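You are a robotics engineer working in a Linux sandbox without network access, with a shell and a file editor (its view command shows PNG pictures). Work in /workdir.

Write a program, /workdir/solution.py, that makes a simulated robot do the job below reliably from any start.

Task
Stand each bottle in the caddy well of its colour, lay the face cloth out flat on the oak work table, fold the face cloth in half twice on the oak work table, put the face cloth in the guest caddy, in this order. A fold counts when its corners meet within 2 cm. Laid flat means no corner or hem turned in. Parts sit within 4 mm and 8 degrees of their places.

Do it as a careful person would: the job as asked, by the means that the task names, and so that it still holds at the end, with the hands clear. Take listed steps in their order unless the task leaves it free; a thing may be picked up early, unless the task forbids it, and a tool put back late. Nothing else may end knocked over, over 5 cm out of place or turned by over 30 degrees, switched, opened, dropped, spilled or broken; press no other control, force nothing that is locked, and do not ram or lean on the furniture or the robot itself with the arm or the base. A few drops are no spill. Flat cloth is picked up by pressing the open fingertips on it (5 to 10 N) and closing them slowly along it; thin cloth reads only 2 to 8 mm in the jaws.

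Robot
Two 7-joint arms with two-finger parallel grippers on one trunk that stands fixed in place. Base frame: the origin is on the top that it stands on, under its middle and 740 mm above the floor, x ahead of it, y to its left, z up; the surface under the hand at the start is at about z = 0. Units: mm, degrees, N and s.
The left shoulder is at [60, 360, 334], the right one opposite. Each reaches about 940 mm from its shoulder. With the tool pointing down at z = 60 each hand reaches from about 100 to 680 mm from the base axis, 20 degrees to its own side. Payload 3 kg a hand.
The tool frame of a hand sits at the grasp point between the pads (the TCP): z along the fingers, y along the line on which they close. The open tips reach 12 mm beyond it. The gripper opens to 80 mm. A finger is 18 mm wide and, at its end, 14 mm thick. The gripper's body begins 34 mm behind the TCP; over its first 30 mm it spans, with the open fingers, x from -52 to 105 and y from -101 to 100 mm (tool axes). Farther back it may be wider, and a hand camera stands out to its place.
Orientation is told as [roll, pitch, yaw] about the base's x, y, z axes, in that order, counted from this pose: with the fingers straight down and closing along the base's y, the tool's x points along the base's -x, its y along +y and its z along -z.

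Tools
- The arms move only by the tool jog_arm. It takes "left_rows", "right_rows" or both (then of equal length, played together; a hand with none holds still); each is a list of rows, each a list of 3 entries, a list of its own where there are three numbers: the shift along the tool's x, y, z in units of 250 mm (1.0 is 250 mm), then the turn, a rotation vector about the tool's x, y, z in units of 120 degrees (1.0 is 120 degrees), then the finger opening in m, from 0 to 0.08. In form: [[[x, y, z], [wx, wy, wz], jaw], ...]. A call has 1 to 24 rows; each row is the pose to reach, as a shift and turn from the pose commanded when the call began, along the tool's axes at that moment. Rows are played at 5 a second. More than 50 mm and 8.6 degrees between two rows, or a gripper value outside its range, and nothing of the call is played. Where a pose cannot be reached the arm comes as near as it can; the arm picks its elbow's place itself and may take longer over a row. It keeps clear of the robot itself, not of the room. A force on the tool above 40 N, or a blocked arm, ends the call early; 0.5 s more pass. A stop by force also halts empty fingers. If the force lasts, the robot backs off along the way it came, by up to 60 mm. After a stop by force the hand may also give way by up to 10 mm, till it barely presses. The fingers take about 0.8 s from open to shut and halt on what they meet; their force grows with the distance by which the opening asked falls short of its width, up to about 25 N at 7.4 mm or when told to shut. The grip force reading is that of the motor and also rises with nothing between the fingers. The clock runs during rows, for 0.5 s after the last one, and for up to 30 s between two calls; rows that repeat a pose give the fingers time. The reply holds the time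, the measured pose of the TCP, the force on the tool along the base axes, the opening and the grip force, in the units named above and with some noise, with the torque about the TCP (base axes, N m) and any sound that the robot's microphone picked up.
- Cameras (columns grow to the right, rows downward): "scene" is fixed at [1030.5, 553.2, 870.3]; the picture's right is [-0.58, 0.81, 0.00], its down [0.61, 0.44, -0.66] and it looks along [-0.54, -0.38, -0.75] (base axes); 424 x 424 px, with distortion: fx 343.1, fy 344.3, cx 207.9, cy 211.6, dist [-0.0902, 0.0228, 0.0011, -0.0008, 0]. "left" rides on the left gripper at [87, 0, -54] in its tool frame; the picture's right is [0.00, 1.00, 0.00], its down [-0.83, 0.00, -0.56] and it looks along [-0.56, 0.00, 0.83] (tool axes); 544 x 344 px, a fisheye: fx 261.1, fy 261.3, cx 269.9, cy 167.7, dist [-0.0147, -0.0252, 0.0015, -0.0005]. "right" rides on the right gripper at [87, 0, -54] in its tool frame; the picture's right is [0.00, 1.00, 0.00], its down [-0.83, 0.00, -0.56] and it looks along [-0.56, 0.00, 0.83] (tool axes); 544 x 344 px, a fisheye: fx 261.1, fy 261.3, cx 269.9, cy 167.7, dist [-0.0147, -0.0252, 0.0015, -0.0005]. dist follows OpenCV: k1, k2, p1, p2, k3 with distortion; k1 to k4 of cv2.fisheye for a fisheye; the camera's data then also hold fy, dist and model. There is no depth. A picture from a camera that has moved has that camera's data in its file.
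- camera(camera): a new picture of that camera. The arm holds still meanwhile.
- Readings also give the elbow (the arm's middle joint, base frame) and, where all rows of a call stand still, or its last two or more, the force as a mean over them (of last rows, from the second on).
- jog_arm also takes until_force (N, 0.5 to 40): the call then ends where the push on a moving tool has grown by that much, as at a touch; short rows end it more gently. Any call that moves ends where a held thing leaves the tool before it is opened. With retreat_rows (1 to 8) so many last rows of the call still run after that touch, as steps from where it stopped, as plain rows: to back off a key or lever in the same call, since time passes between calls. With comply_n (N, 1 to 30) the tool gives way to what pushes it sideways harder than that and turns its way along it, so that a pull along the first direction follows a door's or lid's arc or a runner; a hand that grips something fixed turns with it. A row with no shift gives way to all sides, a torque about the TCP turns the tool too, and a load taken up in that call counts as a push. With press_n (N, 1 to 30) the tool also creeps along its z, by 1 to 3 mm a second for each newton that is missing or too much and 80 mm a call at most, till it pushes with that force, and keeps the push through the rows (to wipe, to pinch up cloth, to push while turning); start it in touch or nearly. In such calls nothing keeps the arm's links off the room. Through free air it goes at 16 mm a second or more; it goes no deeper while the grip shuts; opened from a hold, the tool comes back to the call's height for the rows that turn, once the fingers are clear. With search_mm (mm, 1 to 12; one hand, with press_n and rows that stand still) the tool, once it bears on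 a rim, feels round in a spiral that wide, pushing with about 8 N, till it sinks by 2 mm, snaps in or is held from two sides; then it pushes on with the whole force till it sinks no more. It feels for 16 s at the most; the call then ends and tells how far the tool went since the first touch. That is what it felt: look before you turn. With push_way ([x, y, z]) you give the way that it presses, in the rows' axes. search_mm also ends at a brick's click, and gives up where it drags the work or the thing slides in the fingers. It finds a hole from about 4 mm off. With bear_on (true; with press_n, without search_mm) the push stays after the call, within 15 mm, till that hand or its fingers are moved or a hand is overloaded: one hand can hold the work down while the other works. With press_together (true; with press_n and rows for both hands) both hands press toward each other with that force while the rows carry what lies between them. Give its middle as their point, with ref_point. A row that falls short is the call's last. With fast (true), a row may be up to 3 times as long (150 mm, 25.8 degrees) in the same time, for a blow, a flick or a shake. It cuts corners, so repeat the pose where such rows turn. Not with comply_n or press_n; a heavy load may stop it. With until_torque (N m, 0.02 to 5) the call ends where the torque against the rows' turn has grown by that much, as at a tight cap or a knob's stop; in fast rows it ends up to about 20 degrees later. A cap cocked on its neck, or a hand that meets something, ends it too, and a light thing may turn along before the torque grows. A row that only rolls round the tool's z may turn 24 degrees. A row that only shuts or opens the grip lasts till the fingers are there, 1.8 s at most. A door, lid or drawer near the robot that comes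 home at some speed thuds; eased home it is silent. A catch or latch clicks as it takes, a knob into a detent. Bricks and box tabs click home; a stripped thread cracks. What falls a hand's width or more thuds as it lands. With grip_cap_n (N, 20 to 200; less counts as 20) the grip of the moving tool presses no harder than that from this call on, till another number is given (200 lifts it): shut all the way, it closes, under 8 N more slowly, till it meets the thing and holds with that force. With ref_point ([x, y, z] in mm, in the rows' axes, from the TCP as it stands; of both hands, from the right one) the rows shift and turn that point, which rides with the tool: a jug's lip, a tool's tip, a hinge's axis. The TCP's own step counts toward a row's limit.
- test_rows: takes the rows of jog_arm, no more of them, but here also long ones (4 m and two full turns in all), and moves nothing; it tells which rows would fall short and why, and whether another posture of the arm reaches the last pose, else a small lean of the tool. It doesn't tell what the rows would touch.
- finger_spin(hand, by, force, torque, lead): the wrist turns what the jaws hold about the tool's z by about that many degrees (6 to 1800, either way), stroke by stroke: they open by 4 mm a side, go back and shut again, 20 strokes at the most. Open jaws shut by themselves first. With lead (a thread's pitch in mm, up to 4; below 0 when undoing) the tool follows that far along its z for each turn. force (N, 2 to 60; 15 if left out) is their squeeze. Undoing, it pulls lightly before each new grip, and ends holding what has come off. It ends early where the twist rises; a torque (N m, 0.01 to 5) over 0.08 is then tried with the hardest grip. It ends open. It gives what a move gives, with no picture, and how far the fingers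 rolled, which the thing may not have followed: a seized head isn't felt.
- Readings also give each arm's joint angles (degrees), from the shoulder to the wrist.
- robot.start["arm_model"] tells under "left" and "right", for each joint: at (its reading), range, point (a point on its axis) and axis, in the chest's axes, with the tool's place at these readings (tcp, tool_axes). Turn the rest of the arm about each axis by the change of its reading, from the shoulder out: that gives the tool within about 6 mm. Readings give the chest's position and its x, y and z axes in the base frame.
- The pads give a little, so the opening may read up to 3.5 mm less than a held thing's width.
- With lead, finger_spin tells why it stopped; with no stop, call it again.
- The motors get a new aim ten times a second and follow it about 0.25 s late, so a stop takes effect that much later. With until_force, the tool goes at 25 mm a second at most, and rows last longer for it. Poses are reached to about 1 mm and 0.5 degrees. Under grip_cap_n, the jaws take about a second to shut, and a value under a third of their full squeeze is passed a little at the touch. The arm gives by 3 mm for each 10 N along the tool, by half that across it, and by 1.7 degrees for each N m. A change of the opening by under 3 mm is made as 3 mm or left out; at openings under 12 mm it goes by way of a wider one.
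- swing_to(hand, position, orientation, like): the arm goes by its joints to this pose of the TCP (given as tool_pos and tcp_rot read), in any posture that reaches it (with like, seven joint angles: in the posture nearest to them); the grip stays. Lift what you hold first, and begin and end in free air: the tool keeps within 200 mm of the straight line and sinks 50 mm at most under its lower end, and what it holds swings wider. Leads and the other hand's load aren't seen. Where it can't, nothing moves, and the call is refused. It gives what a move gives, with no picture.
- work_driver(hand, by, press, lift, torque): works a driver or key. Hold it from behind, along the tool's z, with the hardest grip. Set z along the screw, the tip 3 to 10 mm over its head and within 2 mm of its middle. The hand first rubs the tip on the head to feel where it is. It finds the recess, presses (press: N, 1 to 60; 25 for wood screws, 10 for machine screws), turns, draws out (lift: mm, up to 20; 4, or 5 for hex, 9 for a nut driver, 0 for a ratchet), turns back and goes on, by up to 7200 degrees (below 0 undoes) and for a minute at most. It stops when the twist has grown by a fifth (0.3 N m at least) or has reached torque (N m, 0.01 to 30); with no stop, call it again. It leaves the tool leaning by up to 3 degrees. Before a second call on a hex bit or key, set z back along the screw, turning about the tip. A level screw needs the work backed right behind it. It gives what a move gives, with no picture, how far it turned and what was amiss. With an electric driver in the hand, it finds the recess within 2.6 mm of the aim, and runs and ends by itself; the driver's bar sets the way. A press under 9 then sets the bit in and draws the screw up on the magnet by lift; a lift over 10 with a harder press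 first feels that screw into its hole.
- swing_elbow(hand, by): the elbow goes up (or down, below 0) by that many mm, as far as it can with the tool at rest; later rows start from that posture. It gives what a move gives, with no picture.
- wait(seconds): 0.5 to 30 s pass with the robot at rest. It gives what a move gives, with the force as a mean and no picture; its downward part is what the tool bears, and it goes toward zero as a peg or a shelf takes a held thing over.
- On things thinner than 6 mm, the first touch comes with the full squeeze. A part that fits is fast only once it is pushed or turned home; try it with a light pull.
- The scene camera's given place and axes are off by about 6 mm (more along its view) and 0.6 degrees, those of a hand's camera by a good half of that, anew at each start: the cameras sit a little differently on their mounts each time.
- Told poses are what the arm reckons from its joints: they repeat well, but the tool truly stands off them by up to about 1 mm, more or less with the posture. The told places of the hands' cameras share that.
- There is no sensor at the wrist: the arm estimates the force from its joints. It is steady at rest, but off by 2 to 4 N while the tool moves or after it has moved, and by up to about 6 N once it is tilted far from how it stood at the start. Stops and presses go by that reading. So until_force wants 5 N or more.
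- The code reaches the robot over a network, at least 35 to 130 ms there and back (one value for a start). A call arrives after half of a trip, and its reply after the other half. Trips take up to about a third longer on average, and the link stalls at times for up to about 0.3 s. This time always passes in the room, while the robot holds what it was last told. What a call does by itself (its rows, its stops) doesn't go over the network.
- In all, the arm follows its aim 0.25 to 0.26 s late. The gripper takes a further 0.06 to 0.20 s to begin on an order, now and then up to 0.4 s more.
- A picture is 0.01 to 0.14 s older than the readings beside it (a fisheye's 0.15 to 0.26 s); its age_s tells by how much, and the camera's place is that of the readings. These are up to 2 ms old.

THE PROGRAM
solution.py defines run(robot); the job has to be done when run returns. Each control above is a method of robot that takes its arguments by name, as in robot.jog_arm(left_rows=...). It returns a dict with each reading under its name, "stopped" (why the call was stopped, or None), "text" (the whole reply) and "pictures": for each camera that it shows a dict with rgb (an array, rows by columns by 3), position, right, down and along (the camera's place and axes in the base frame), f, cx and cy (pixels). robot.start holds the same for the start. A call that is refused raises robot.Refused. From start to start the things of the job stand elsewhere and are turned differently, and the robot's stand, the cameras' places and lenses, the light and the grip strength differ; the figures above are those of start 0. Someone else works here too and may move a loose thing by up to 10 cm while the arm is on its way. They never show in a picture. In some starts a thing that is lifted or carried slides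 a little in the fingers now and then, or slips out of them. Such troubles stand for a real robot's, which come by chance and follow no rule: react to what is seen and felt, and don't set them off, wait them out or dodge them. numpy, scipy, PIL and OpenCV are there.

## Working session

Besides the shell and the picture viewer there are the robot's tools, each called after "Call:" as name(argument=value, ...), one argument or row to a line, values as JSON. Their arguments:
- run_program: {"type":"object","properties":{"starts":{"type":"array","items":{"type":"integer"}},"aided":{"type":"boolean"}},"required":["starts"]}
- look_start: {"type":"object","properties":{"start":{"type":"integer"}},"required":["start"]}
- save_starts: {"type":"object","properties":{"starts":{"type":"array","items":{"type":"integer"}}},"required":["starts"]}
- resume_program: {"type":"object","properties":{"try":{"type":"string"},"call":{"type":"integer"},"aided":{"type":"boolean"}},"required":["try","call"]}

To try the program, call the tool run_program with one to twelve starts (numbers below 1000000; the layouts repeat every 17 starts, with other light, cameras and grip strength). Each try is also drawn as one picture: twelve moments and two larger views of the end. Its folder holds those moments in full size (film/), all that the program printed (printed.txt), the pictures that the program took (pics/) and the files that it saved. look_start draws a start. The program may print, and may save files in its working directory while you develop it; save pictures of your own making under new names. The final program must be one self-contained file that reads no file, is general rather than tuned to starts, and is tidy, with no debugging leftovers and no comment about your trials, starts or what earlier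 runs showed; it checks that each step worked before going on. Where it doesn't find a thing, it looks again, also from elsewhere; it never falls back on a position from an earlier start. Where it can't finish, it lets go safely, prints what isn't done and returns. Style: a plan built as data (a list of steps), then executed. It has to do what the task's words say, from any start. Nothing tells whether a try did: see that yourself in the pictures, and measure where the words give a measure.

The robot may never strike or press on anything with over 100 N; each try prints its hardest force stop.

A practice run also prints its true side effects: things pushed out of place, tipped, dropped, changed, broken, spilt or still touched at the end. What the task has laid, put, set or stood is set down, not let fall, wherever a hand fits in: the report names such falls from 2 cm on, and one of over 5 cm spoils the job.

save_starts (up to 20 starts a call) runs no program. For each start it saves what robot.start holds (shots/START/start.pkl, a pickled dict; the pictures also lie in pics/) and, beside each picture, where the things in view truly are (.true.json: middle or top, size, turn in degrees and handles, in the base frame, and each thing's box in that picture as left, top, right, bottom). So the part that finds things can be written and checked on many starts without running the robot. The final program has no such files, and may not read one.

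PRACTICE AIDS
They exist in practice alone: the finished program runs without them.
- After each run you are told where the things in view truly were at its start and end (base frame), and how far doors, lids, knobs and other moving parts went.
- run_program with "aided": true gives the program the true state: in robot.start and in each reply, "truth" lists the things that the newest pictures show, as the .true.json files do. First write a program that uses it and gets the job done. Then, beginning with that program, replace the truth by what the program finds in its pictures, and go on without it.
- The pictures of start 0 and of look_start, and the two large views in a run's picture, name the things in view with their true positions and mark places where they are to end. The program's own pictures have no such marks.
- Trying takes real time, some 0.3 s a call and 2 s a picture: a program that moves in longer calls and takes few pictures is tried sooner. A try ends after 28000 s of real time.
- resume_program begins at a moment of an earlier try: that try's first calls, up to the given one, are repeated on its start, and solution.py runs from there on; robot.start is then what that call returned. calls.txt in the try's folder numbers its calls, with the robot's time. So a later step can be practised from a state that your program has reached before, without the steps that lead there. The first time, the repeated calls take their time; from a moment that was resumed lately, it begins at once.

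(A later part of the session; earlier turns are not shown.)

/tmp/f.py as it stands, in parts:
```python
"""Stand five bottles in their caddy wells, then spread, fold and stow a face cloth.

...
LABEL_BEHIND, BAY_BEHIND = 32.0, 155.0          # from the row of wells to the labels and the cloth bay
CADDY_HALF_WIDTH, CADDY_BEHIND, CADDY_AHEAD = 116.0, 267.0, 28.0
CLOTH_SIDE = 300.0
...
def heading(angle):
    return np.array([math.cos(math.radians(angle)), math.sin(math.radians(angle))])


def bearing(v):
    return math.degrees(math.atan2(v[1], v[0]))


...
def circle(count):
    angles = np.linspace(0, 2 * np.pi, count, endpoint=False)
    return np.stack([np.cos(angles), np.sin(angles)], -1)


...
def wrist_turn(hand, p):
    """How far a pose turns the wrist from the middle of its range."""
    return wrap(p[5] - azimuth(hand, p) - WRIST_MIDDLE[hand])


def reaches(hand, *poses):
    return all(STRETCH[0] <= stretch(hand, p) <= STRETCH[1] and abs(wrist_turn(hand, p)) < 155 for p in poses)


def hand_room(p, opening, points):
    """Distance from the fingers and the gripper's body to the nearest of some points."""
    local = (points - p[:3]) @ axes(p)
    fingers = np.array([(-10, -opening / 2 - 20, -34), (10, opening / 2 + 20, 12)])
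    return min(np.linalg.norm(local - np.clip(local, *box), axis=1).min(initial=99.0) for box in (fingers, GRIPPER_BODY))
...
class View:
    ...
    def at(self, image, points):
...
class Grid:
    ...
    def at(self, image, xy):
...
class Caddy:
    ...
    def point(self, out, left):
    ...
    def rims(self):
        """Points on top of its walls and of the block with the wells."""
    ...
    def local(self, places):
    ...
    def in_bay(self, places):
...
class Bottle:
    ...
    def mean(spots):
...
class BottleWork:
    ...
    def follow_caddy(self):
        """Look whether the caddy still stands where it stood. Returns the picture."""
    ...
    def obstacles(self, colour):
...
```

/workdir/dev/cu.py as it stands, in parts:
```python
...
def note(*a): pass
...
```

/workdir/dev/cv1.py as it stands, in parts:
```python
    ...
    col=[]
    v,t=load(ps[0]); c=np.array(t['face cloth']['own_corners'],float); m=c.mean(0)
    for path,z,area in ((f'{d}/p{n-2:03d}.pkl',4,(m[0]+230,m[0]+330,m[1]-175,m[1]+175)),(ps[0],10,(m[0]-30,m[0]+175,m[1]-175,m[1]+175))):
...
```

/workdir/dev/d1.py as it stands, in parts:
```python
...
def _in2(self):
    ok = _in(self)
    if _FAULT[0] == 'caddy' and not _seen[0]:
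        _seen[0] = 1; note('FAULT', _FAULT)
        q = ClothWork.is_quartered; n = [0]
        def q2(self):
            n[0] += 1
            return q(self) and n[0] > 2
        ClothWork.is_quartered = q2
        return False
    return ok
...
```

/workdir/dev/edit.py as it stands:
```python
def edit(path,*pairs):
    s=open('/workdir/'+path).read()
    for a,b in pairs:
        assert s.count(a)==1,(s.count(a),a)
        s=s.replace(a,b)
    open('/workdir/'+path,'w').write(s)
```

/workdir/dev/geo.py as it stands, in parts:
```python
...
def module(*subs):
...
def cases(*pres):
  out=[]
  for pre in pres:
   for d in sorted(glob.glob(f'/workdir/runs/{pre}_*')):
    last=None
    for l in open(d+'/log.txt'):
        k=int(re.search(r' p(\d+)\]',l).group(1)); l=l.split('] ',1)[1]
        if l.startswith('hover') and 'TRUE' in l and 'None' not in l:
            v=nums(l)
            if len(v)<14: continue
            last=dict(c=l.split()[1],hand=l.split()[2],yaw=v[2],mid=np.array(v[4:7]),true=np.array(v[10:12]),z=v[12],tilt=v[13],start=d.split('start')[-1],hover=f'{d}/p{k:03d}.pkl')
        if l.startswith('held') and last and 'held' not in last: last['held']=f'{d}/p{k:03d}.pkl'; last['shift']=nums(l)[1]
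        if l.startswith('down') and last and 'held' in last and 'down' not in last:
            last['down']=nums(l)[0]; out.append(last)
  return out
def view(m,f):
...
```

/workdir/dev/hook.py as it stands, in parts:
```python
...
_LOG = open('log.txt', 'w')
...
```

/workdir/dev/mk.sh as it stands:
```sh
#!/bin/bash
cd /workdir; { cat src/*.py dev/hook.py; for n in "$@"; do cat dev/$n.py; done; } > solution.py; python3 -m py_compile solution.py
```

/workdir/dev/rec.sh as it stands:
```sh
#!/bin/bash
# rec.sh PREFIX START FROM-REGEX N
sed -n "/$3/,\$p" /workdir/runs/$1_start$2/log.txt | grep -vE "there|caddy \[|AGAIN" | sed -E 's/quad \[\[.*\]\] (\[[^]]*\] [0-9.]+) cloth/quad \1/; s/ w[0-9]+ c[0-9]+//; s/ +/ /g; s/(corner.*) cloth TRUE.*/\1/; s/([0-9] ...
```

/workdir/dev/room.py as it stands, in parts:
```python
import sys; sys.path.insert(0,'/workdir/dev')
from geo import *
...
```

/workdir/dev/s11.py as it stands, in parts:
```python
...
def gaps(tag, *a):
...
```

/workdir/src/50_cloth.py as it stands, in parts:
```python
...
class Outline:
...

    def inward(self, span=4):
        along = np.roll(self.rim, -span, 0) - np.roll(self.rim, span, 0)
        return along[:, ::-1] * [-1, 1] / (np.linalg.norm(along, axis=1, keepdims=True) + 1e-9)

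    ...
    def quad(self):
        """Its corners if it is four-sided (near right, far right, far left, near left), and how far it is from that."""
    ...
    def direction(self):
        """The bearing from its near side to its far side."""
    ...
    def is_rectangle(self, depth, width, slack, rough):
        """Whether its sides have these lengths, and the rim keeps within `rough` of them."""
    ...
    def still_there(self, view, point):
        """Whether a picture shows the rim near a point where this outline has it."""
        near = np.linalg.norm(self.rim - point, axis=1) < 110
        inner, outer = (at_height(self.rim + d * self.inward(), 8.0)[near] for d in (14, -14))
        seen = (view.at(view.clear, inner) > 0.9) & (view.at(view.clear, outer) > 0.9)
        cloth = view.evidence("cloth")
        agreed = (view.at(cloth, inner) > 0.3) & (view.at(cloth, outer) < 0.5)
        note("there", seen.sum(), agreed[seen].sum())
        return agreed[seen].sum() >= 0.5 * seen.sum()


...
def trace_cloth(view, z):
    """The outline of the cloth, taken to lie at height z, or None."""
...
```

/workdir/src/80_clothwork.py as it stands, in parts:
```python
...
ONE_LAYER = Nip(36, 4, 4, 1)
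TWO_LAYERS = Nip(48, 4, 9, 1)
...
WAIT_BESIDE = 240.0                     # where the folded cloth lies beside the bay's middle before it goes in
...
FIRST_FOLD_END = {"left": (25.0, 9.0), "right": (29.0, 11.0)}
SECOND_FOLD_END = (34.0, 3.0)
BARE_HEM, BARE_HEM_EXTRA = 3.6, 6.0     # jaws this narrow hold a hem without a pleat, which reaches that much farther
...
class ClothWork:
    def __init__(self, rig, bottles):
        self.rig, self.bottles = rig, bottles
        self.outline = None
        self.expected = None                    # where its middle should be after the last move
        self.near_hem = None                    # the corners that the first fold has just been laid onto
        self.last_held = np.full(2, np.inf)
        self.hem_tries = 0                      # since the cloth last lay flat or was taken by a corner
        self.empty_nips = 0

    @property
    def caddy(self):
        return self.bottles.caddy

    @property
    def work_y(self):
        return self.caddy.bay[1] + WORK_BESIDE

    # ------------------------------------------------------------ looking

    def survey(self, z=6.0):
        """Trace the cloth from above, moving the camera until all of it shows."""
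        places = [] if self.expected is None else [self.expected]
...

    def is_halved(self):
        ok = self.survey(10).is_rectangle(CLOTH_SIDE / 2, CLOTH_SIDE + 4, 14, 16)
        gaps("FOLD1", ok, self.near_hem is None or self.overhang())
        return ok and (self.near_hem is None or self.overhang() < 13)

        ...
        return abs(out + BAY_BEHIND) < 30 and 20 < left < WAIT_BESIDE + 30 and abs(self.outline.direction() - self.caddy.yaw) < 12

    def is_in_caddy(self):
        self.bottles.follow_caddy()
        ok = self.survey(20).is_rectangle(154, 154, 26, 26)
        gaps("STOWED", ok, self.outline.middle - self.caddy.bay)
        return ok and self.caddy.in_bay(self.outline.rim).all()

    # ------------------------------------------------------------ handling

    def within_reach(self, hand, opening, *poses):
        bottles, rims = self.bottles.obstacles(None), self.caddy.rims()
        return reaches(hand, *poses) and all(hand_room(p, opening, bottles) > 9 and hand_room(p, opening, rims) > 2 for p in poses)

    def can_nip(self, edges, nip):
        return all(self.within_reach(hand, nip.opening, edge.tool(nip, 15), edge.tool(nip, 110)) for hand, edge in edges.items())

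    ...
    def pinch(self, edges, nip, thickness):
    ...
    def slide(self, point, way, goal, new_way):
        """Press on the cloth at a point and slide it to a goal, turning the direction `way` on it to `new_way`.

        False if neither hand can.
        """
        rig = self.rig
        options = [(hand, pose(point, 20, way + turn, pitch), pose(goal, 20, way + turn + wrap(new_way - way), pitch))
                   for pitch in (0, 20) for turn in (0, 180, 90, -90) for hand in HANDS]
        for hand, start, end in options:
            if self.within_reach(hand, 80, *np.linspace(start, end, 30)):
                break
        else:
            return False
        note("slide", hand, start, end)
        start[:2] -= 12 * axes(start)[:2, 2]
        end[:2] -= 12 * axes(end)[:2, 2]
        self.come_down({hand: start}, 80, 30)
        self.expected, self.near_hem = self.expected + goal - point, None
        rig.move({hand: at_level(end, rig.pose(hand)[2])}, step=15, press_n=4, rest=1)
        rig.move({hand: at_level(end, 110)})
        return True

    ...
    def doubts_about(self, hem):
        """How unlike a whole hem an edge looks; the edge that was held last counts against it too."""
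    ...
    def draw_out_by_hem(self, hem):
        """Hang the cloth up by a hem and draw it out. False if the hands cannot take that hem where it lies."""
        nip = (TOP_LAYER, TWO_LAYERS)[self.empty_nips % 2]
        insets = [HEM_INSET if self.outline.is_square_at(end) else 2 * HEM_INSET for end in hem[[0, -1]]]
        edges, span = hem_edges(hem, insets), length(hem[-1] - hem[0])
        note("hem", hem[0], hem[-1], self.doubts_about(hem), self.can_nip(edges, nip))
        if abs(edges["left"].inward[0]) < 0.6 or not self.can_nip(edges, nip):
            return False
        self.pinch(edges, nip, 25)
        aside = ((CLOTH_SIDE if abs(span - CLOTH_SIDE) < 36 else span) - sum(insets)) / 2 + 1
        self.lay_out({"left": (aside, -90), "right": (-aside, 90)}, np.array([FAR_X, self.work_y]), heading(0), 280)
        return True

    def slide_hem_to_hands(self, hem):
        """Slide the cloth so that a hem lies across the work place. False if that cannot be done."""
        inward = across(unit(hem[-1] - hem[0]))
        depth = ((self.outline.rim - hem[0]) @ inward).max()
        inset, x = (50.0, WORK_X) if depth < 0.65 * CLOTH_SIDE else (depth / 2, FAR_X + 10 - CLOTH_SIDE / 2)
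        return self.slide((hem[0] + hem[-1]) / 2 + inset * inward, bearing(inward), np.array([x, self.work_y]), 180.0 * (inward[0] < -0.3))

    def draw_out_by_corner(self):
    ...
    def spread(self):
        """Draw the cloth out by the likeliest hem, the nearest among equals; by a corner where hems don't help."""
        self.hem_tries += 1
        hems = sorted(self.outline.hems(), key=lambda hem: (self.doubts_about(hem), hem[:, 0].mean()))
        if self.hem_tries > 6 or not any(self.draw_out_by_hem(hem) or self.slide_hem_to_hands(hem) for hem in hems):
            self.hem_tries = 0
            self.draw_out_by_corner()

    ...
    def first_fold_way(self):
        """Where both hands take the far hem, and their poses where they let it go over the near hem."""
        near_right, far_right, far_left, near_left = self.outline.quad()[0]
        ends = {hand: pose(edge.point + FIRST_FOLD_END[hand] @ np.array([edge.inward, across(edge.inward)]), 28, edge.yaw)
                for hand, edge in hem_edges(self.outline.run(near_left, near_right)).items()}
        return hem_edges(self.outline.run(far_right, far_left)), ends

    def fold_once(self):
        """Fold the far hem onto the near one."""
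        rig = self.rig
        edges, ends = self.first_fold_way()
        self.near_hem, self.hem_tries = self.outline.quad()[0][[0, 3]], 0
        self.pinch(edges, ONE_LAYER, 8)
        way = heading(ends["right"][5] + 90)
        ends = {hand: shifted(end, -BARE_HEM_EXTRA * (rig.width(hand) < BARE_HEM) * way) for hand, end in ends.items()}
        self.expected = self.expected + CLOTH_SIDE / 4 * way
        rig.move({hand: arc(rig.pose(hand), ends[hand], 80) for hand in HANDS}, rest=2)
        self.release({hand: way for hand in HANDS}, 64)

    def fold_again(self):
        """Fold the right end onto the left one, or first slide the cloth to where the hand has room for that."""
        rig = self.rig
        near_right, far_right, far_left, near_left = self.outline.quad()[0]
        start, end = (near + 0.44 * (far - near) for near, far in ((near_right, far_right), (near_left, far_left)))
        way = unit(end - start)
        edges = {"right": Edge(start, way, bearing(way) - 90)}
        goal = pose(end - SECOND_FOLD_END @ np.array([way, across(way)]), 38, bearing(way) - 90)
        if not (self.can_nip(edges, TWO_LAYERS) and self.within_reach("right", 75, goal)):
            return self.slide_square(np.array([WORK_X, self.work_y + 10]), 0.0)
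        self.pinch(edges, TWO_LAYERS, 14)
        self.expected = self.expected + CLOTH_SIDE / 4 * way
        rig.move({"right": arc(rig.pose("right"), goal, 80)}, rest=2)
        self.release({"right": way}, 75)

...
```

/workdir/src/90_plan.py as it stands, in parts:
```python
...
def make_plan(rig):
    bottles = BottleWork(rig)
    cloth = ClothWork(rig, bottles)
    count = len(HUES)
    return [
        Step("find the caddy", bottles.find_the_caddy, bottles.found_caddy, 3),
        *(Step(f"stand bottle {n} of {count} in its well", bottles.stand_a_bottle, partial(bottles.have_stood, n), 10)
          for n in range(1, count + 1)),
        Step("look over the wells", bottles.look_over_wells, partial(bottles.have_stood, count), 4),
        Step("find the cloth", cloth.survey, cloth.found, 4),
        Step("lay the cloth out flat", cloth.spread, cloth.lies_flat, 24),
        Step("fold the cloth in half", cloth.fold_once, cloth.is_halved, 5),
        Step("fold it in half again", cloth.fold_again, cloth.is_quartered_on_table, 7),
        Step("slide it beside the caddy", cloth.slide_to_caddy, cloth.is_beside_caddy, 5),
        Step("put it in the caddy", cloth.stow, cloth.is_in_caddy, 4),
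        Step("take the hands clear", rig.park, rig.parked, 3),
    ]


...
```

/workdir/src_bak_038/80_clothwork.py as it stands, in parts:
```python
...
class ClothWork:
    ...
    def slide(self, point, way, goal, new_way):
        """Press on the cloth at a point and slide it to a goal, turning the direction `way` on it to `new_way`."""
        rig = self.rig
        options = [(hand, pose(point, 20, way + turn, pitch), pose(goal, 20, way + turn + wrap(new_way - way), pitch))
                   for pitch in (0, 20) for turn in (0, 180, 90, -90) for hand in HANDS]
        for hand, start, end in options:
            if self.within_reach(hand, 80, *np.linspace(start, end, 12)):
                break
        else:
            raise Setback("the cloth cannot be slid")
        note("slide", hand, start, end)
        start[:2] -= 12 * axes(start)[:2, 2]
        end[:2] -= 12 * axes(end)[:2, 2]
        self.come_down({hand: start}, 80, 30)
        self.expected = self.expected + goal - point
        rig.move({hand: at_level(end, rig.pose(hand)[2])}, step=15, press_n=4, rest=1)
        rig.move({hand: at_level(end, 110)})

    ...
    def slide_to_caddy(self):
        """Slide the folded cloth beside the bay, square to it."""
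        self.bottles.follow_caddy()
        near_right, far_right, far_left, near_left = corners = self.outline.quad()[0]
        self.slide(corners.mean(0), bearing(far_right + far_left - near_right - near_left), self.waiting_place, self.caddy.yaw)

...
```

```bash
cd /workdir; python3 dev/tl.py 039; for s in 335; do echo "=== $s"; dev/rec.sh 039 $s FAULT 70 175 | tail -17; done
```

```text
       per stage: c1-c0 | c2-c3 | half-half
 324 7/0 4 6/5
 325 6 7/6 4 0/7 2 6 5/6 6/6 6/0
 326 F1 151, -9  83, 35 |F  11, -3   6, -7  18,-299 =305 |S  15, -4  -1,-12  -4,  3 =16 8/6 8/4 6/3 10 14
 327 F1  -2,  1 -10,  8 |F  -1,  3   3, 17  -4,-104 =114 3/6 7/7 7/8 9 8/5 0 4 7 7 7 4/7
 328 F1   6, -4   3, -9 |F   6, -4   4, -9  20,-300 =308 |S   7,  1  -1, -9  -1,  4 = 9 11/6 4/4 7/7 9 12 0 8 7 2 6 3 6/5
 329 F1   0,  5  -1, 12 |F  -1,  6  -1,  8   3,  5 =12 |S   5,  6   5, 15  -1, -2 =16 6/6 8 11 8 5/4 8/9 10 10
 330 F1   1,-11   5,-15 |F   1,-11   4, -1  -0,  8 =14 |S   7, -1  -6,-14  -8, -4 =17 5/5 4/6 5/9 7 11
 331 6 4 7 6 7 4/5
 332 F1 143,-15  84, 44 |F   2,-10   4,-13  20,-298 =311 |S   5, -6  -3, -7  -4, -6 =13 3/7 6/6 4/8 9 11
 333 F1   4,  4  -1, 12 |F   4,  5   5, 37 -14,-110 =132 |S   3,  1   3,  7   0,  5 = 9 3/4 8 2/4 6 0/5 8/6 7/8 7/3 9 9
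 334 F1   3,  7  -3, 14 |F   3,  6  -4,  4   4,  8 =14 |S   8,  1  -1,  7   4,  2 =10 3/6 8 10 10
 335 F1   1,  8  -6, 14 |F   2,  8  -3,  4   2,  8 =14 |S   8,  5   4,  9  -6, -6 =18 3/7 8 10 7 6/4 3/4 6/4 8 11
=== 335
[486s p49] nip [(18.4,6.2), (17.4,4.3)] 
[507s p50] quad [153 308 154 306] 7 TRUE [[504,-226,4], [510,-213,3], [514,76,6], [506,74,17]] top 17.0 open 0.52
[507s p50] hem [509 75] [ 504.5 -222] 0.0 True 
[524s p51] nip [(22.2,3.1), (18.4,4.3)] 
[546s p52] quad [299 299 298 303] 12.7 TRUE [[680,-217,11], [382,-216,3], [373,85,5], [674,82,3]] top 11.0 open 1.0
[559s p53] nip [(15.9,6.0), (15.6,4.3)] 
[574s p54] quad [149 306 148 311] 15 TRUE [[377,-202,12], [391,-214,3], [366,85,3], [366,91,21]] top 27.0 open 0.52
[574s p54] FOLD1 [ 14. -12. -9.] [ 0. -6. -18.] | True 11 
[584s p55] nip [(17.2,7.7)] 
[594s p56] quad [153 153 147 170] 6 TRUE [[361,126,18], [376,119,26], [367,85,3], [362,91,13]] top 38.0 open 0.29
[594s p56] FOLD2 [15. -7. 8.] [ 6. -41. -15.] [ 1. -35. -5.] 41 | True 
[598s p57] slide left [442 43 20. 0. 0. 1] [ 290 -183 20. 0. 0. -0] 
[626s p60] quad [151 153 144 168] 5 TRUE [[214,-100,3], [226,-107,17], [218,-141,3], [213,-135,11]] top 37.0 open 0.28
[626s p60] FOLD2 [12. -7. 14.] [ 4. -41. 0.] [ -1. -35. 8.] 41 | True 
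[637s p61] nip [(25.4,11.0)] 
[653s p63] quad [143 151 151 174] 7 TRUE [[254,-317,12], [257,-333,27], [244,-352,8], [242,-347,16]] top 39.0 open 0.27
[653s p63] STOWED [ 3. -16. 15.] [-10. -35. -4.] [-12. -30. 4.] 36 | True [12 6] mid [11. 3.] bay [290.0,-425.0] top 39.0 
```

```bash
cd /workdir; cat > dev/f2.py <<'E'
import re,glob,sys,numpy as np
np.set_printoptions(precision=0,suppress=True,linewidth=200)
nums=lambda s:[float(x) for x in re.findall(r'-?\d+\.?\d*',s)]
rows=[]
for pre in sys.argv[1:]:
  for d in sorted(glob.glob(f'/workdir/runs/{pre}_*')):
    q=None; half=None; nipped=False
    for l in open(d+'/log.txt'):
        k=int(re.search(r' p(\d+)\]',l).group(1)); t=l.split('] ',1)[1]
        if t.startswith('quad'):
            v=nums(t); q=(np.array(v[:8]).reshape(4,2),np.array(v[8:12]),v[12],np.array(v[13:25]).reshape(4,3) if len(v)>25 else None)
        if t.startswith('FOLD1'): half=q if 'True' in t else None; nipped=False
        if t.startswith('nip'): nipped=True
        if t.startswith(('FAULT','SETBACK','slide','hem','corner')): half=None
        if t.startswith('FOLD2') and half and nipped and q[3] is not None:
            c=q[3][:,:2]; gap=max(np.linalg.norm(a-b) for a in c for b in c)
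            H=half[0]; left=(H[3]+H[2]-H[0]-H[1]); left/=np.linalg.norm(left); out=np.array([left[1],-left[0]])
            over=(q[0][[3,2]]-H[[3,2]])@left; spine=(H[[3,2]]-q[0][[0,1]])@left; near=(H[3]-q[0][3])@out
            # true: moved corners relative to fixed
            c0=half[3][:,:2]; moved=np.argsort(c0[:,1])[:2]; fixed=np.argsort(c0[:,1])[2:]
            hh=c[moved].mean(0)-c[fixed].mean(0)
            rows.append((gap,f"{pre} {d.split('start')[-1]:>3} p{k} gap {gap:3.0f} half-half {hh@out:4.0f} {hh@left:4.0f} | sides {q[1]} mis {q[2]:2.0f} over {over} spine {spine} near {near:3.0f}"))
            half=None
rows.sort()
for r in rows: print(r[1])
E
python3 dev/f2.py 036 037 038 039
```

```text
038 322 p32 gap   9 half-half    0    6 | sides [149. 154. 150. 153.] mis  6 over [ 3. 17.] spine [150. 137.] near   1
039 333 p50 gap  10 half-half    2   -4 | sides [154. 154. 153. 152.] mis 10 over [-2. 15.] spine [154. 138.] near  -1
038 317 p34 gap  11 half-half    4    6 | sides [152. 153. 152. 157.] mis  7 over [ 2. 14.] spine [155. 139.] near  -0
039 328 p39 gap  11 half-half    2    5 | sides [155. 157. 154. 157.] mis  7 over [ 4. 15.] spine [152. 143.] near  -1
037 303 p30 gap  12 half-half    1    7 | sides [151. 155. 149. 158.] mis  7 over [ 7. 17.] spine [151. 138.] near  -2
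037 311 p32 gap  12 half-half    2    6 | sides [152. 156. 150. 158.] mis  7 over [ 8. 19.] spine [149. 137.] near  -2
038 323 p32 gap  12 half-half    3    7 | sides [152. 153. 151. 156.] mis  9 over [ 4. 14.] spine [151. 139.] near  -0
039 329 p36 gap  12 half-half    3    5 | sides [152. 152. 151. 161.] mis  7 over [ 5. 13.] spine [156. 138.] near   0
037 306 p31 gap  12 half-half    1    8 | sides [151. 154. 152. 155.] mis  9 over [ 4. 15.] spine [151. 139.] near   1
039 326 p40 gap  12 half-half    2    4 | sides [152. 154. 155. 158.] mis  9 over [ 8. 15.] spine [150. 140.] near   1
039 329 p59 gap  13 half-half    2    4 | sides [156. 155. 154. 159.] mis 10 over [ 9. 10.] spine [150. 144.] near  -2
037 304 p31 gap  13 half-half    4    6 | sides [153. 156. 150. 155.] mis  7 over [ 8. 19.] spine [147. 137.] near  -1
039 332 p39 gap  13 half-half    3    6 | sides [157. 154. 152. 158.] mis  7 over [-1. 15.] spine [159. 138.] near  -2
038 316 p32 gap  13 half-half    4    7 | sides [151. 154. 150. 155.] mis 10 over [-0. 14.] spine [156. 140.] near  -2
039 334 p33 gap  14 half-half    4    8 | sides [152. 153. 152. 158.] mis  8 over [ 3. 14.] spine [155. 139.] near  -1
038 321 p54 gap  14 half-half    1    6 | sides [152. 159. 151. 158.] mis 10 over [ 4. 18.] spine [154. 141.] near   0
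039 335 p32 gap  14 half-half    2    8 | sides [153. 154. 150. 157.] mis  8 over [ 0. 15.] spine [157. 139.] near  -2
037 310 p32 gap  14 half-half    3    8 | sides [150. 155. 152. 158.] mis  6 over [ 5. 17.] spine [153. 138.] near  -1
039 330 p36 gap  14 half-half   -0    8 | sides [157. 161. 147. 155.] mis  5 over [-3. 19.] spine [158. 142.] near  -3
037 307 p41 gap  15 half-half    2    8 | sides [151. 157. 150. 163.] mis 12 over [ 6. 18.] spine [157. 139.] near  -0
037 309 p32 gap  16 half-half    6   11 | sides [152. 154. 152. 158.] mis  7 over [ 5. 14.] spine [153. 140.] near  -0
037 301 p32 gap  17 half-half    3    9 | sides [153. 156. 150. 163.] mis  8 over [ 9. 15.] spine [154. 140.] near   0
037 305 p30 gap  18 half-half    5   11 | sides [150. 155. 151. 161.] mis  7 over [11. 15.] spine [150. 140.] near  -2
037 300 p33 gap  18 half-half   -0   10 | sides [152. 157. 148. 162.] mis 12 over [ 6. 17.] spine [156. 140.] near  -2
037 308 p32 gap  20 half-half    7   10 | sides [153. 148. 156. 158.] mis 11 over [8. 6.] spine [150. 142.] near   3
038 313 p43 gap  20 half-half    4   14 | sides [153. 144. 150. 157.] mis  8 over [ 9. -4.] spine [148. 148.] near   1
038 322 p68 gap  22 half-half    8   17 | sides [150. 153. 156. 161.] mis 10 over [14. -0.] spine [147. 153.] near   5
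038 320 p36 gap  22 half-half    4   11 | sides [155. 155. 151. 164.] mis  9 over [13. 13.] spine [150. 142.] near  -2
039 335 p56 gap  41 half-half    6   34 | sides [153. 154. 148. 170.] mis  6 over [30. 10.] spine [140. 144.] near  -4
```

```bash
cd /workdir; cat > dev/v2.py <<'E'
import sys; sys.path.insert(0,'/workdir/dev')
from geo import *
import cv2
m=module()
tiles=[]
for a in sys.argv[1:]:
    pre,s,k=a.split(':'); k=int(k); d=f'/workdir/runs/{pre}_start{s}'
    vh,_,th=view(m,f'{d}/p{k-2:03d}.pkl'); vq,_,tq=view(m,f'{d}/p{k:03d}.pkl')
    oh=m.trace_cloth(vh,10.); oq=m.trace_cloth(vq,15.)
    c=oq.middle; sc=2.2
    X,Y=np.meshgrid(np.arange(110,-110,-1/sc),np.arange(110,-110,-1/sc),indexing='ij')
    pts=np.dstack([X+c[0],Y+c[1],np.full(X.shape,15.)])
    im=np.ascontiguousarray(np.clip(vq.at(vq.rgb.astype(np.float32),pts)*(255/np.percentile(vq.rgb,99)),0,255).astype(np.uint8)[:,:,::-1])
    px=lambda p:(int((110-(p[1]-c[1]))*sc),int((110-(p[0]-c[0]))*sc))
    for p in oh.rim[::2]: cv2.circle(im,px(p),1,(0,0,255),-1)
    for t in tq:
        if t['name']=='face cloth':
            for i,p in enumerate(t['own_corners']): cv2.circle(im,px(p),3,(255,0,255),1); cv2.putText(im,f'{i}:{p[2]:.0f}',px(p),0,0.4,(0,0,0),1)
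    cv2.putText(im,a,(5,15),0,0.5,(255,255,255),1)
    tiles.append(im)
cv2.imwrite('/tmp/v.png',np.hstack(tiles))
E
python3 dev/v2.py 037:311:32 037:304:31 039:335:56
```

```text
(no output)
```

View /tmp/v.png

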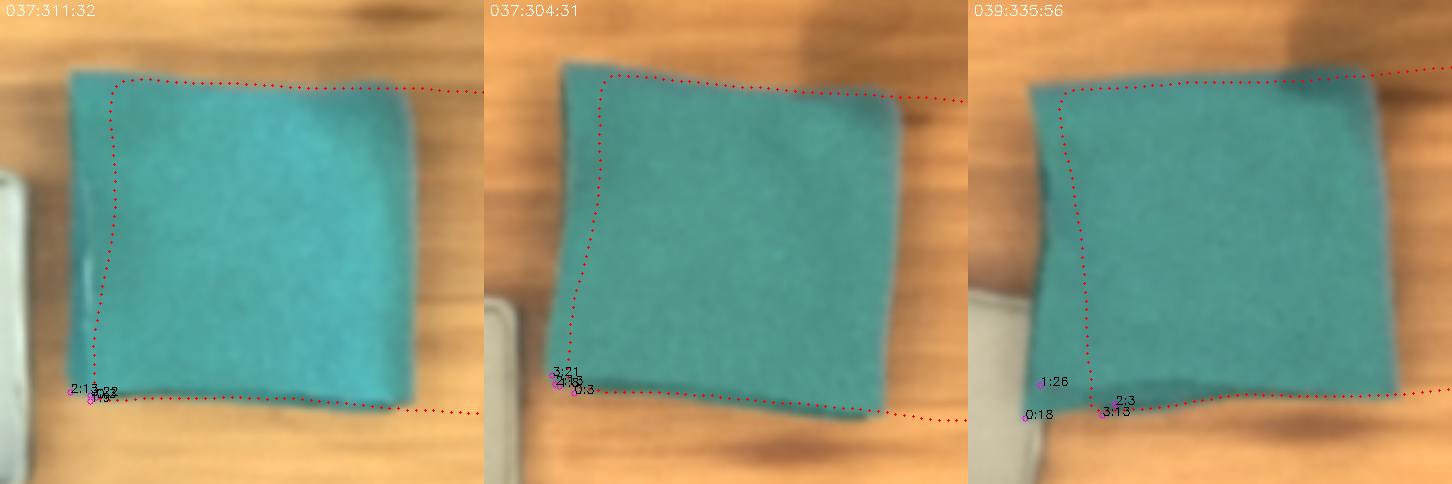

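```bash
cd /workdir; cat > dev/opt2.py <<'E'
import re,glob,sys,numpy as np
np.set_printoptions(precision=1,suppress=True,linewidth=200)
nums=lambda s:[float(x) for x in re.findall(r'-?\d+\.?\d*',s)]
F=[];S=[];F1=[]
for pre in sys.argv[1:]:
  for d in sorted(glob.glob(f'/workdir/runs/{pre}_*')):
    st={}; spreads=0
    for l in open(d+'/log.txt'):
        t=l.split('] ',1)[1]
        if t.startswith(('FAULT','SETBACK lay','SETBACK fold','SETBACK put')): break
        for k in ('FOLD1','FOLD2','STOWED'):
            if t.startswith(k): st.setdefault(k,nums(t[len(k):]))
    c=lambda v:np.vstack([[0,0],np.array(v[:9]).reshape(3,3)[:,:2]])
    if 'FOLD1' in st: F1.append(np.array(st['FOLD1'][:6]).reshape(2,3)[:,:2])
    if 'FOLD2' in st: F.append(c(st['FOLD2']))
    if 'STOWED' in st: S.append(c(st['STOWED']))
F,S,F1=map(np.array,(F,S,F1)); print(len(F1),len(F),len(S))
print('F1 mean',F1.mean(0).ravel(),'sd',F1.std(0).ravel(),'max',np.sort(np.linalg.norm(F1,axis=2).max(1))[-5:])
for n,A in (('F',F),('S',S)): print(n,'mean',A.mean(0).ravel(),'sd',A.std(0).ravel())
def gap(A,dx,dy,d1=(0,0),d2=(0,0)):
    A=A.copy(); A[:,2:]+=(dx,dy); A[:,1]+=d1; A[:,2]+=d2
    return np.linalg.norm(A[:,:,None]-A[:,None],axis=3).max((1,2))
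for dx in (0,-2):
  for dy in (0,-2,-3,-4,-6):
    f,s=gap(F,dx,dy),gap(S,dx,dy); print(dx,dy,'F',f.mean().round(1),np.sort(f)[-3:],'S',s.mean().round(1),np.sort(s)[-3:])
E
python3 dev/opt2.py 037 038 039
```

```text
22 18 15
F1 mean [ 0.8  4.8 -4.2 12.5] sd [2.1 1.6 3.2 2.2] max [15.3 15.3 15.5 18.6 19.7]
F mean [ 0.   0.   0.6  5.6  1.3 13.2  6.1  7.6] sd [0.  0.  2.1 1.5 2.3 2.5 3.8 2.3]
S mean [ 0.   0.   3.7  1.5  1.9  7.   1.  -3. ] sd [0.  0.  3.2 4.2 4.8 3.8 5.7 4.6]
0 0 F 14.0 [17.7 18.2 19.7] S 14.5 [16.6 17.7 19. ]
0 -2 F 12.2 [15.8 16.3 18.8] S 14.6 [16.6 19.  19.2]
0 -3 F 11.4 [14.9 15.3 18.7] S 14.7 [17.5 19.  20. ]
0 -4 F 10.7 [13.9 14.3 18.7] S 15.0 [18.4 19.  20.8]
0 -6 F 9.9 [12.1 12.4 18.7] S 15.4 [19.9 20.1 22.5]
-2 0 F 13.8 [17.3 18.7 18.7] S 14.9 [16.6 19.  19.1]
-2 -2 F 12.0 [15.3 16.8 18.7] S 14.9 [17.8 19.  20.5]
-2 -3 F 11.1 [14.3 15.8 18.7] S 15.1 [18.6 19.  21.3]
-2 -4 F 10.4 [13.3 14.9 18.7] S 15.3 [19.  19.4 22. ]
-2 -6 F 9.4 [11.4 13.  18.7] S 15.8 [20.6 21.1 23.6]
```

```bash
cd /workdir; for d in runs/03[6789]_*; do grep -B1 "STOWED" $d/log.txt | tail -2 | tr '\n' ' ' | sed -E 's/.*\]\] (\[[^]]*\] [0-9.]+) cloth.*STOWED (.*) \| (True|False).*/\2 \3 \1/; s/ +/ /g; s/\. / /g; s/\.\]/]/g; s/\.[0-9]+//g'; echo " ${d##*/}"; done | grep -E "True|False" | awk '{for(i=1;i<=NF;i++) if($i=="True"||$i=="False"){print $(i-1), $0; break}}' | sort -n | cut -c1-130
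```

```text
9 [ 3 1 24] [ 3 9 11] [0 2 6] 9 True [152 146 154 161] 15 039_start333
9 [ 7 1 -4] [ 2 0 25] [ 3 9 11] 9 True [148 157 152 137] 9 039_start328
10 [ 3 -8 6] [ 2 2 11] [ 4 2 19] 10 True [142 167 151 147] 8 037_start304
10 [-5 0 6] [-10 1 11] [-7 -1 21] 10 True [148 155 151 150] 10 038_start323
11 [4 9 5] [ 0 11 10] [ 4 6 20] 11 True [140 154 151 156] 12 037_start306
12 [ 9 4 10] [ 1 -3 14] [ 3 -6 32] 12 True [146 155 150 138] 15 038_start316
13 [ 5 -6 -6] [ -3 -13 11] [ 0 -6 7] 13 True [147 153 154 158] 15 039_start332
13 [4 0 6] [ 4 7 11] [ 6 -6 20] 13 True [147 151 151 162] 12 037_start307
13 [5 1 6] [ 3 11 9] [-1 -1 18] 13 True [139 157 148 155] 11 037_start300
14 [1 7 6] [-4 3 10] [-7 -4 20] 14 True [134 164 150 163] 23 038_start317
15 [ 1 -2 6] [ 0 11 7] [-2 -4 19] 15 True [141 162 150 163] 9 037_start305
15 [ 5 -4 6] [ 6 10 7] [-1 -3 18] 15 True [140 164 152 160] 9 037_start311
16 [ 9 -5 20] [ 11 -11 -4] [ 0 -16 2] 16 True [143 153 152 155] 7 038_start322
16 [12 7 -6] [ 5 -3 -10] [ 10 -9 -18] 16 True [139 141 152 158] 8 038_start313
16 [15 -4 0] [ 3 -5 19] [ 4 7 13] 16 True [145 153 154 161] 8 039_start326
16 [5 1 6] [10 13 8] [ 7 1 20] 16 True [141 152 156 161] 8 037_start309
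16 [6 1 6] [ 6 7 11] [ 2 -9 19] 16 True [137 156 150 165] 16 037_start301
16 [8 3 7] [ 4 6 12] [-1 -9 19] 16 True [135 158 153 165] 18 037_start310
17 [ 7 -1 -5] [ -7 -11 13] [-1 3 6] 17 True [148 160 159 157] 10 039_start330
17 [10 4 6] [ 7 6 11] [ 2 -10 18] 17 True [128 154 150 164] 25 039_start334
17 [5 0 7] [ 7 9 13] [ 0 -6 19] 17 True [139 156 153 166 ] 13 037_start303
19 [ 7 1 -5] [ -3 -15 14] [10 -2 6] 19 True [141 144 158 151] 14 039_start329
19 [ 8 10 0] [ 4 19 8] [ 5 1 22] 19 True [134 153 149 171] 17 038_start321
19 [1 4 7] [-3 5 12] [16 4 23] 19 True [146 152 158 157 ] 13 037_start308
23 [ 8 20 -4] [-4 7 14] [ 5 22 6] 23 True [157 160 154 154] 12 038_start320
36 [ 3 -16 15] [-10 -35 -4] [-12 -30 4] 36 True [143 151 151 174] 7 039_start335
```

```bash
cd /workdir; cat > dev/v3.py <<'E'
import sys; sys.path.insert(0,'/workdir/dev')
from geo import *
import cv2
m=module()
tiles=[]
for a in sys.argv[1:]:
    pre,s=a.split(':'); d=f'/workdir/runs/{pre}_start{s}'
    k=[int(re.search(r' p(\d+)\]',l).group(1)) for l in open(d+'/log.txt') if 'STOWED' in l][-1]
    vq,_,tq=view(m,f'{d}/p{k:03d}.pkl'); oq=m.trace_cloth(vq,20.)
    c=oq.middle; sc=1.45
    X,Y=np.meshgrid(np.arange(125,-125,-1/sc),np.arange(125,-125,-1/sc),indexing='ij')
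    pts=np.dstack([X+c[0],Y+c[1],np.full(X.shape,20.)])
    im=np.ascontiguousarray(np.clip(vq.at(vq.rgb.astype(np.float32),pts)*(255/np.percentile(vq.rgb,99)),0,255).astype(np.uint8)[:,:,::-1])
    px=lambda p:(int((125-(p[1]-c[1]))*sc),int((125-(p[0]-c[0]))*sc))
    for p in oq.rim[::2]: cv2.circle(im,px(p),1,(0,0,255),-1)
    cv2.polylines(im,[np.array([px(p) for p in oq.quad()[0]])],True,(255,0,0),1)
    for t in tq or []:
        if t['name']=='face cloth':
            for i,p in enumerate(t['own_corners']): cv2.circle(im,px(p),3,(255,0,255),1)
    cv2.putText(im,a,(5,15),0,0.5,(255,255,255),1)
    tiles.append(im)
cv2.imwrite('/tmp/v.png',np.hstack(tiles))
E
python3 dev/v3.py 039:334 038:317 037:310 038:321
```

```text
(no output)
```

View /tmp/v.png

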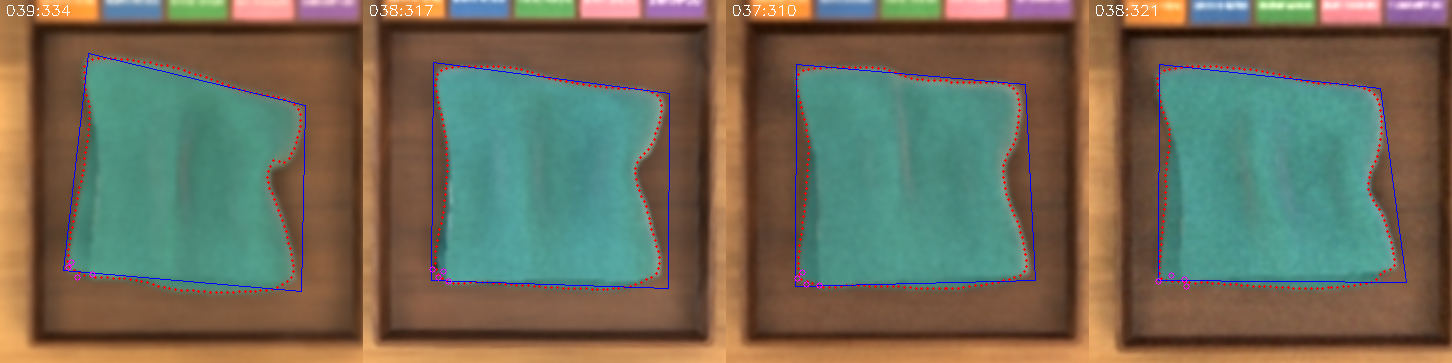

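```bash
cd /workdir; python3 - <<'E'
import sys; sys.path.insert(0,'dev')
from edit import edit
edit('src/50_cloth.py',
('''        near = np.linalg.norm(self.rim - point, axis=1) < 110
''','''        distance = np.linalg.norm(self.rim - point, axis=1)
        near = distance < distance.min() + 100
'''),
('''    def inward(self, span=4):''','''    @property
    def area(self):
        return cv2.contourArea(self.rim.astype(np.float32))

    def inward(self, span=4):'''),
)
s=open('src/80_clothwork.py').read()
a=s.index('    def is_halved(self):'); b=s.index('    # ------------------------------------------------------------ handling')
s=s[:a]+'''    def corners_meet(self):
        """False if the fold that was just made juts out beyond the corners that it was laid onto."""
        if self.landing is None:
            return True
        which, corners, way = self.landing
        note("overhang", ((self.outline.quad()[0] - corners)[which] @ way).max())
        return ((self.outline.quad()[0] - corners)[which] @ way).max() < 13

    def is_halved(self):
        ok = self.survey(10).is_rectangle(CLOTH_SIDE / 2, CLOTH_SIDE + 4, 14, 16) and self.corners_meet()
        gaps("FOLD1", ok)
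        return ok

    def is_quartered(self):
        """Whether it lies folded twice on the table, clear of the caddy."""
        ok = self.survey(15).is_rectangle(154, 154, 13, 20) and self.corners_meet()
        gaps("FOLD2", ok)
        return ok and self.caddy.local(self.outline.rim)[1].min() > CADDY_HALF_WIDTH

    def is_beside_caddy(self):
        """Whether it lies folded, square to the bay and in line with it."""
        self.bottles.follow_caddy()
        outline = self.survey(15)
        out, left = self.caddy.local(outline.middle)
        in_line = abs(out + BAY_BEHIND) < 30 and 20 < left < WAIT_BESIDE + 30 and abs(outline.direction() - self.caddy.yaw) < 12
        gaps("BESIDE", in_line)
        return in_line and outline.is_rectangle(152, 152, 20, 22)

    def is_in_caddy(self):
        self.bottles.follow_caddy()
        ok = self.survey(20).is_rectangle(149, 149, 29, 32) and self.caddy.in_bay(self.outline.rim).all()
        gaps("STOWED", ok, self.outline.middle - self.caddy.bay)
        return ok

'''+s[b:]
open('src/80_clothwork.py','w').write(s)
edit('src/80_clothwork.py',
('SECOND_FOLD_END = (34.0, 3.0)','SECOND_FOLD_END = (36.0, 3.0)'),
('''        self.near_hem = None                    # the corners that the first fold has just been laid onto
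''','''        self.landing = None                     # of a fresh fold: which corners it ends on, the corners before it, its way
'''),
('self.expected, self.near_hem = self.expected + goal - point, None','self.expected, self.landing = self.expected + goal - point, None'),
('''        self.near_hem, self.hem_tries = self.outline.quad()[0][[0, 3]], 0
        self.pinch(edges, ONE_LAYER, 8)
        way = heading(ends["right"][5] + 90)
''','''        way = heading(ends["right"][5] + 90)
        self.pinch(edges, ONE_LAYER, 8)
        self.landing, self.hem_tries = ([0, 3], self.outline.quad()[0], -way), 0
'''),
('''        near_right, far_right, far_left, near_left = self.outline.quad()[0]
        start, end = (near''','''        near_right, far_right, far_left, near_left = corners = self.outline.quad()[0]
        start, end = (near'''),
('''        self.pinch(edges, TWO_LAYERS, 14)
        self.expected = self.expected + CLOTH_SIDE / 4 * way
''','''        self.pinch(edges, TWO_LAYERS, 14)
        self.expected, self.landing = self.expected + CLOTH_SIDE / 4 * way, ([3], corners, way)
'''),
('''        for hand, start, end in options:
            if self''','''        options.sort(key=lambda option: max(115, *(abs(wrist_turn(option[0], p)) for p in option[1:])) + option[1][4])
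        for hand, start, end in options:
            if self'''),
('''        if abs(edges["left"].inward[0]) < 0.6 or not self.can_nip(edges, nip):''','''        if edges["left"].point[1] - edges["right"].point[1] < max(130, 0.55 * span) or not self.can_nip(edges, nip):'''),
('''        hems = sorted(self.outline.hems(), key=lambda hem: (self.doubts_about(hem), hem[:, 0].mean()))
''','''        bearable = 3 if self.outline.area > 0.68 * CLOTH_SIDE ** 2 else 1.5
        hems = [hem for hem in self.outline.hems() if self.doubts_about(hem) <= bearable]
        hems.sort(key=lambda hem: (self.doubts_about(hem), hem[:, 0].mean()))
'''),
('''        """Draw the cloth out by the likeliest hem, the nearest among equals; by a corner where hems don't help."""
''','''        """Draw the cloth out by the likeliest hem, the nearest among equals, or by a corner where hems don't help.

        A doubtful hem will do once the cloth lies mostly open.
        """
'''),
)
edit('src/90_plan.py',('cloth.is_quartered_on_table','cloth.is_quartered'))
E
sed -n '/def fold_once/,/def fold_again/p' src/80_clothwork.py; python3 - <<'E'
import math
# way for fold 1
print([round(math.cos(math.radians(90+90)),2)])
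E
```

```text
    def fold_once(self):
        """Fold the far hem onto the near one."""
        rig = self.rig
        edges, ends = self.first_fold_way()
        way = heading(ends["right"][5] + 90)
        self.pinch(edges, ONE_LAYER, 8)
        self.landing, self.hem_tries = ([0, 3], self.outline.quad()[0], -way), 0
        ends = {hand: shifted(end, -BARE_HEM_EXTRA * (rig.width(hand) < BARE_HEM) * way) for hand, end in ends.items()}
        self.expected = self.expected + CLOTH_SIDE / 4 * way
        rig.move({hand: arc(rig.pose(hand), ends[hand], 80) for hand in HANDS}, rest=2)
        self.release({hand: way for hand in HANDS}, 64)

    def fold_again(self):
[-1.0]
```

```bash
cd /workdir; python3 - <<'E'
import sys; sys.path.insert(0,'dev')
from edit import edit
edit('src/80_clothwork.py',
('self.outline.quad()[0], -way), 0','self.outline.quad()[0], way), 0'),
('self.expected, self.landing = self.expected + goal - point, None','self.expected = self.expected + goal - point'),
('''        which, corners, way = self.landing
''','''        (which, corners, way), self.landing = self.landing, None
'''),
('''        bottles, rims = self.bottles.obstacles(None), self.caddy.rims()
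        return reaches(hand, *poses) and all(hand_room(p, opening, bottles) > 9 and hand_room(p, opening, rims) > 2 for p in poses)
''','''        margins = ((self.bottles.obstacles(None), 9), (self.caddy.rims(), 2))
        return reaches(hand, *poses) and all(hand_room(p, opening, points) > room for p in poses for points, room in margins)
'''),
('''        return self.slide((hem[0] + hem[-1]) / 2 + inset * inward, bearing(inward), np.array([x, self.work_y]), 180.0 * (inward[0] < -0.3))
''','''        point, new_way = (hem[0] + hem[-1]) / 2 + inset * inward, 180.0 if inward[0] < -0.3 else 0.0
        return self.slide(point, bearing(inward), np.array([x, self.work_y]), new_way)
'''),
)
edit('dev/d1.py',('''        q = ClothWork.is_quartered; n = [0]
        def q2(self):
            n[0] += 1
            return q(self) and n[0] > 2
        ClothWork.is_quartered = q2
''',''))
E
cat >> dev/hook.py <<'E'
_run = run
def run(robot):
    try: _run(robot)
    except Exception as e:
        import traceback; traceback.print_exc(file=_LOG); _LOG.flush(); print('CRASH', repr(e)[:100])
E
dev/mk.sh d1
```

```text
(no output)
```

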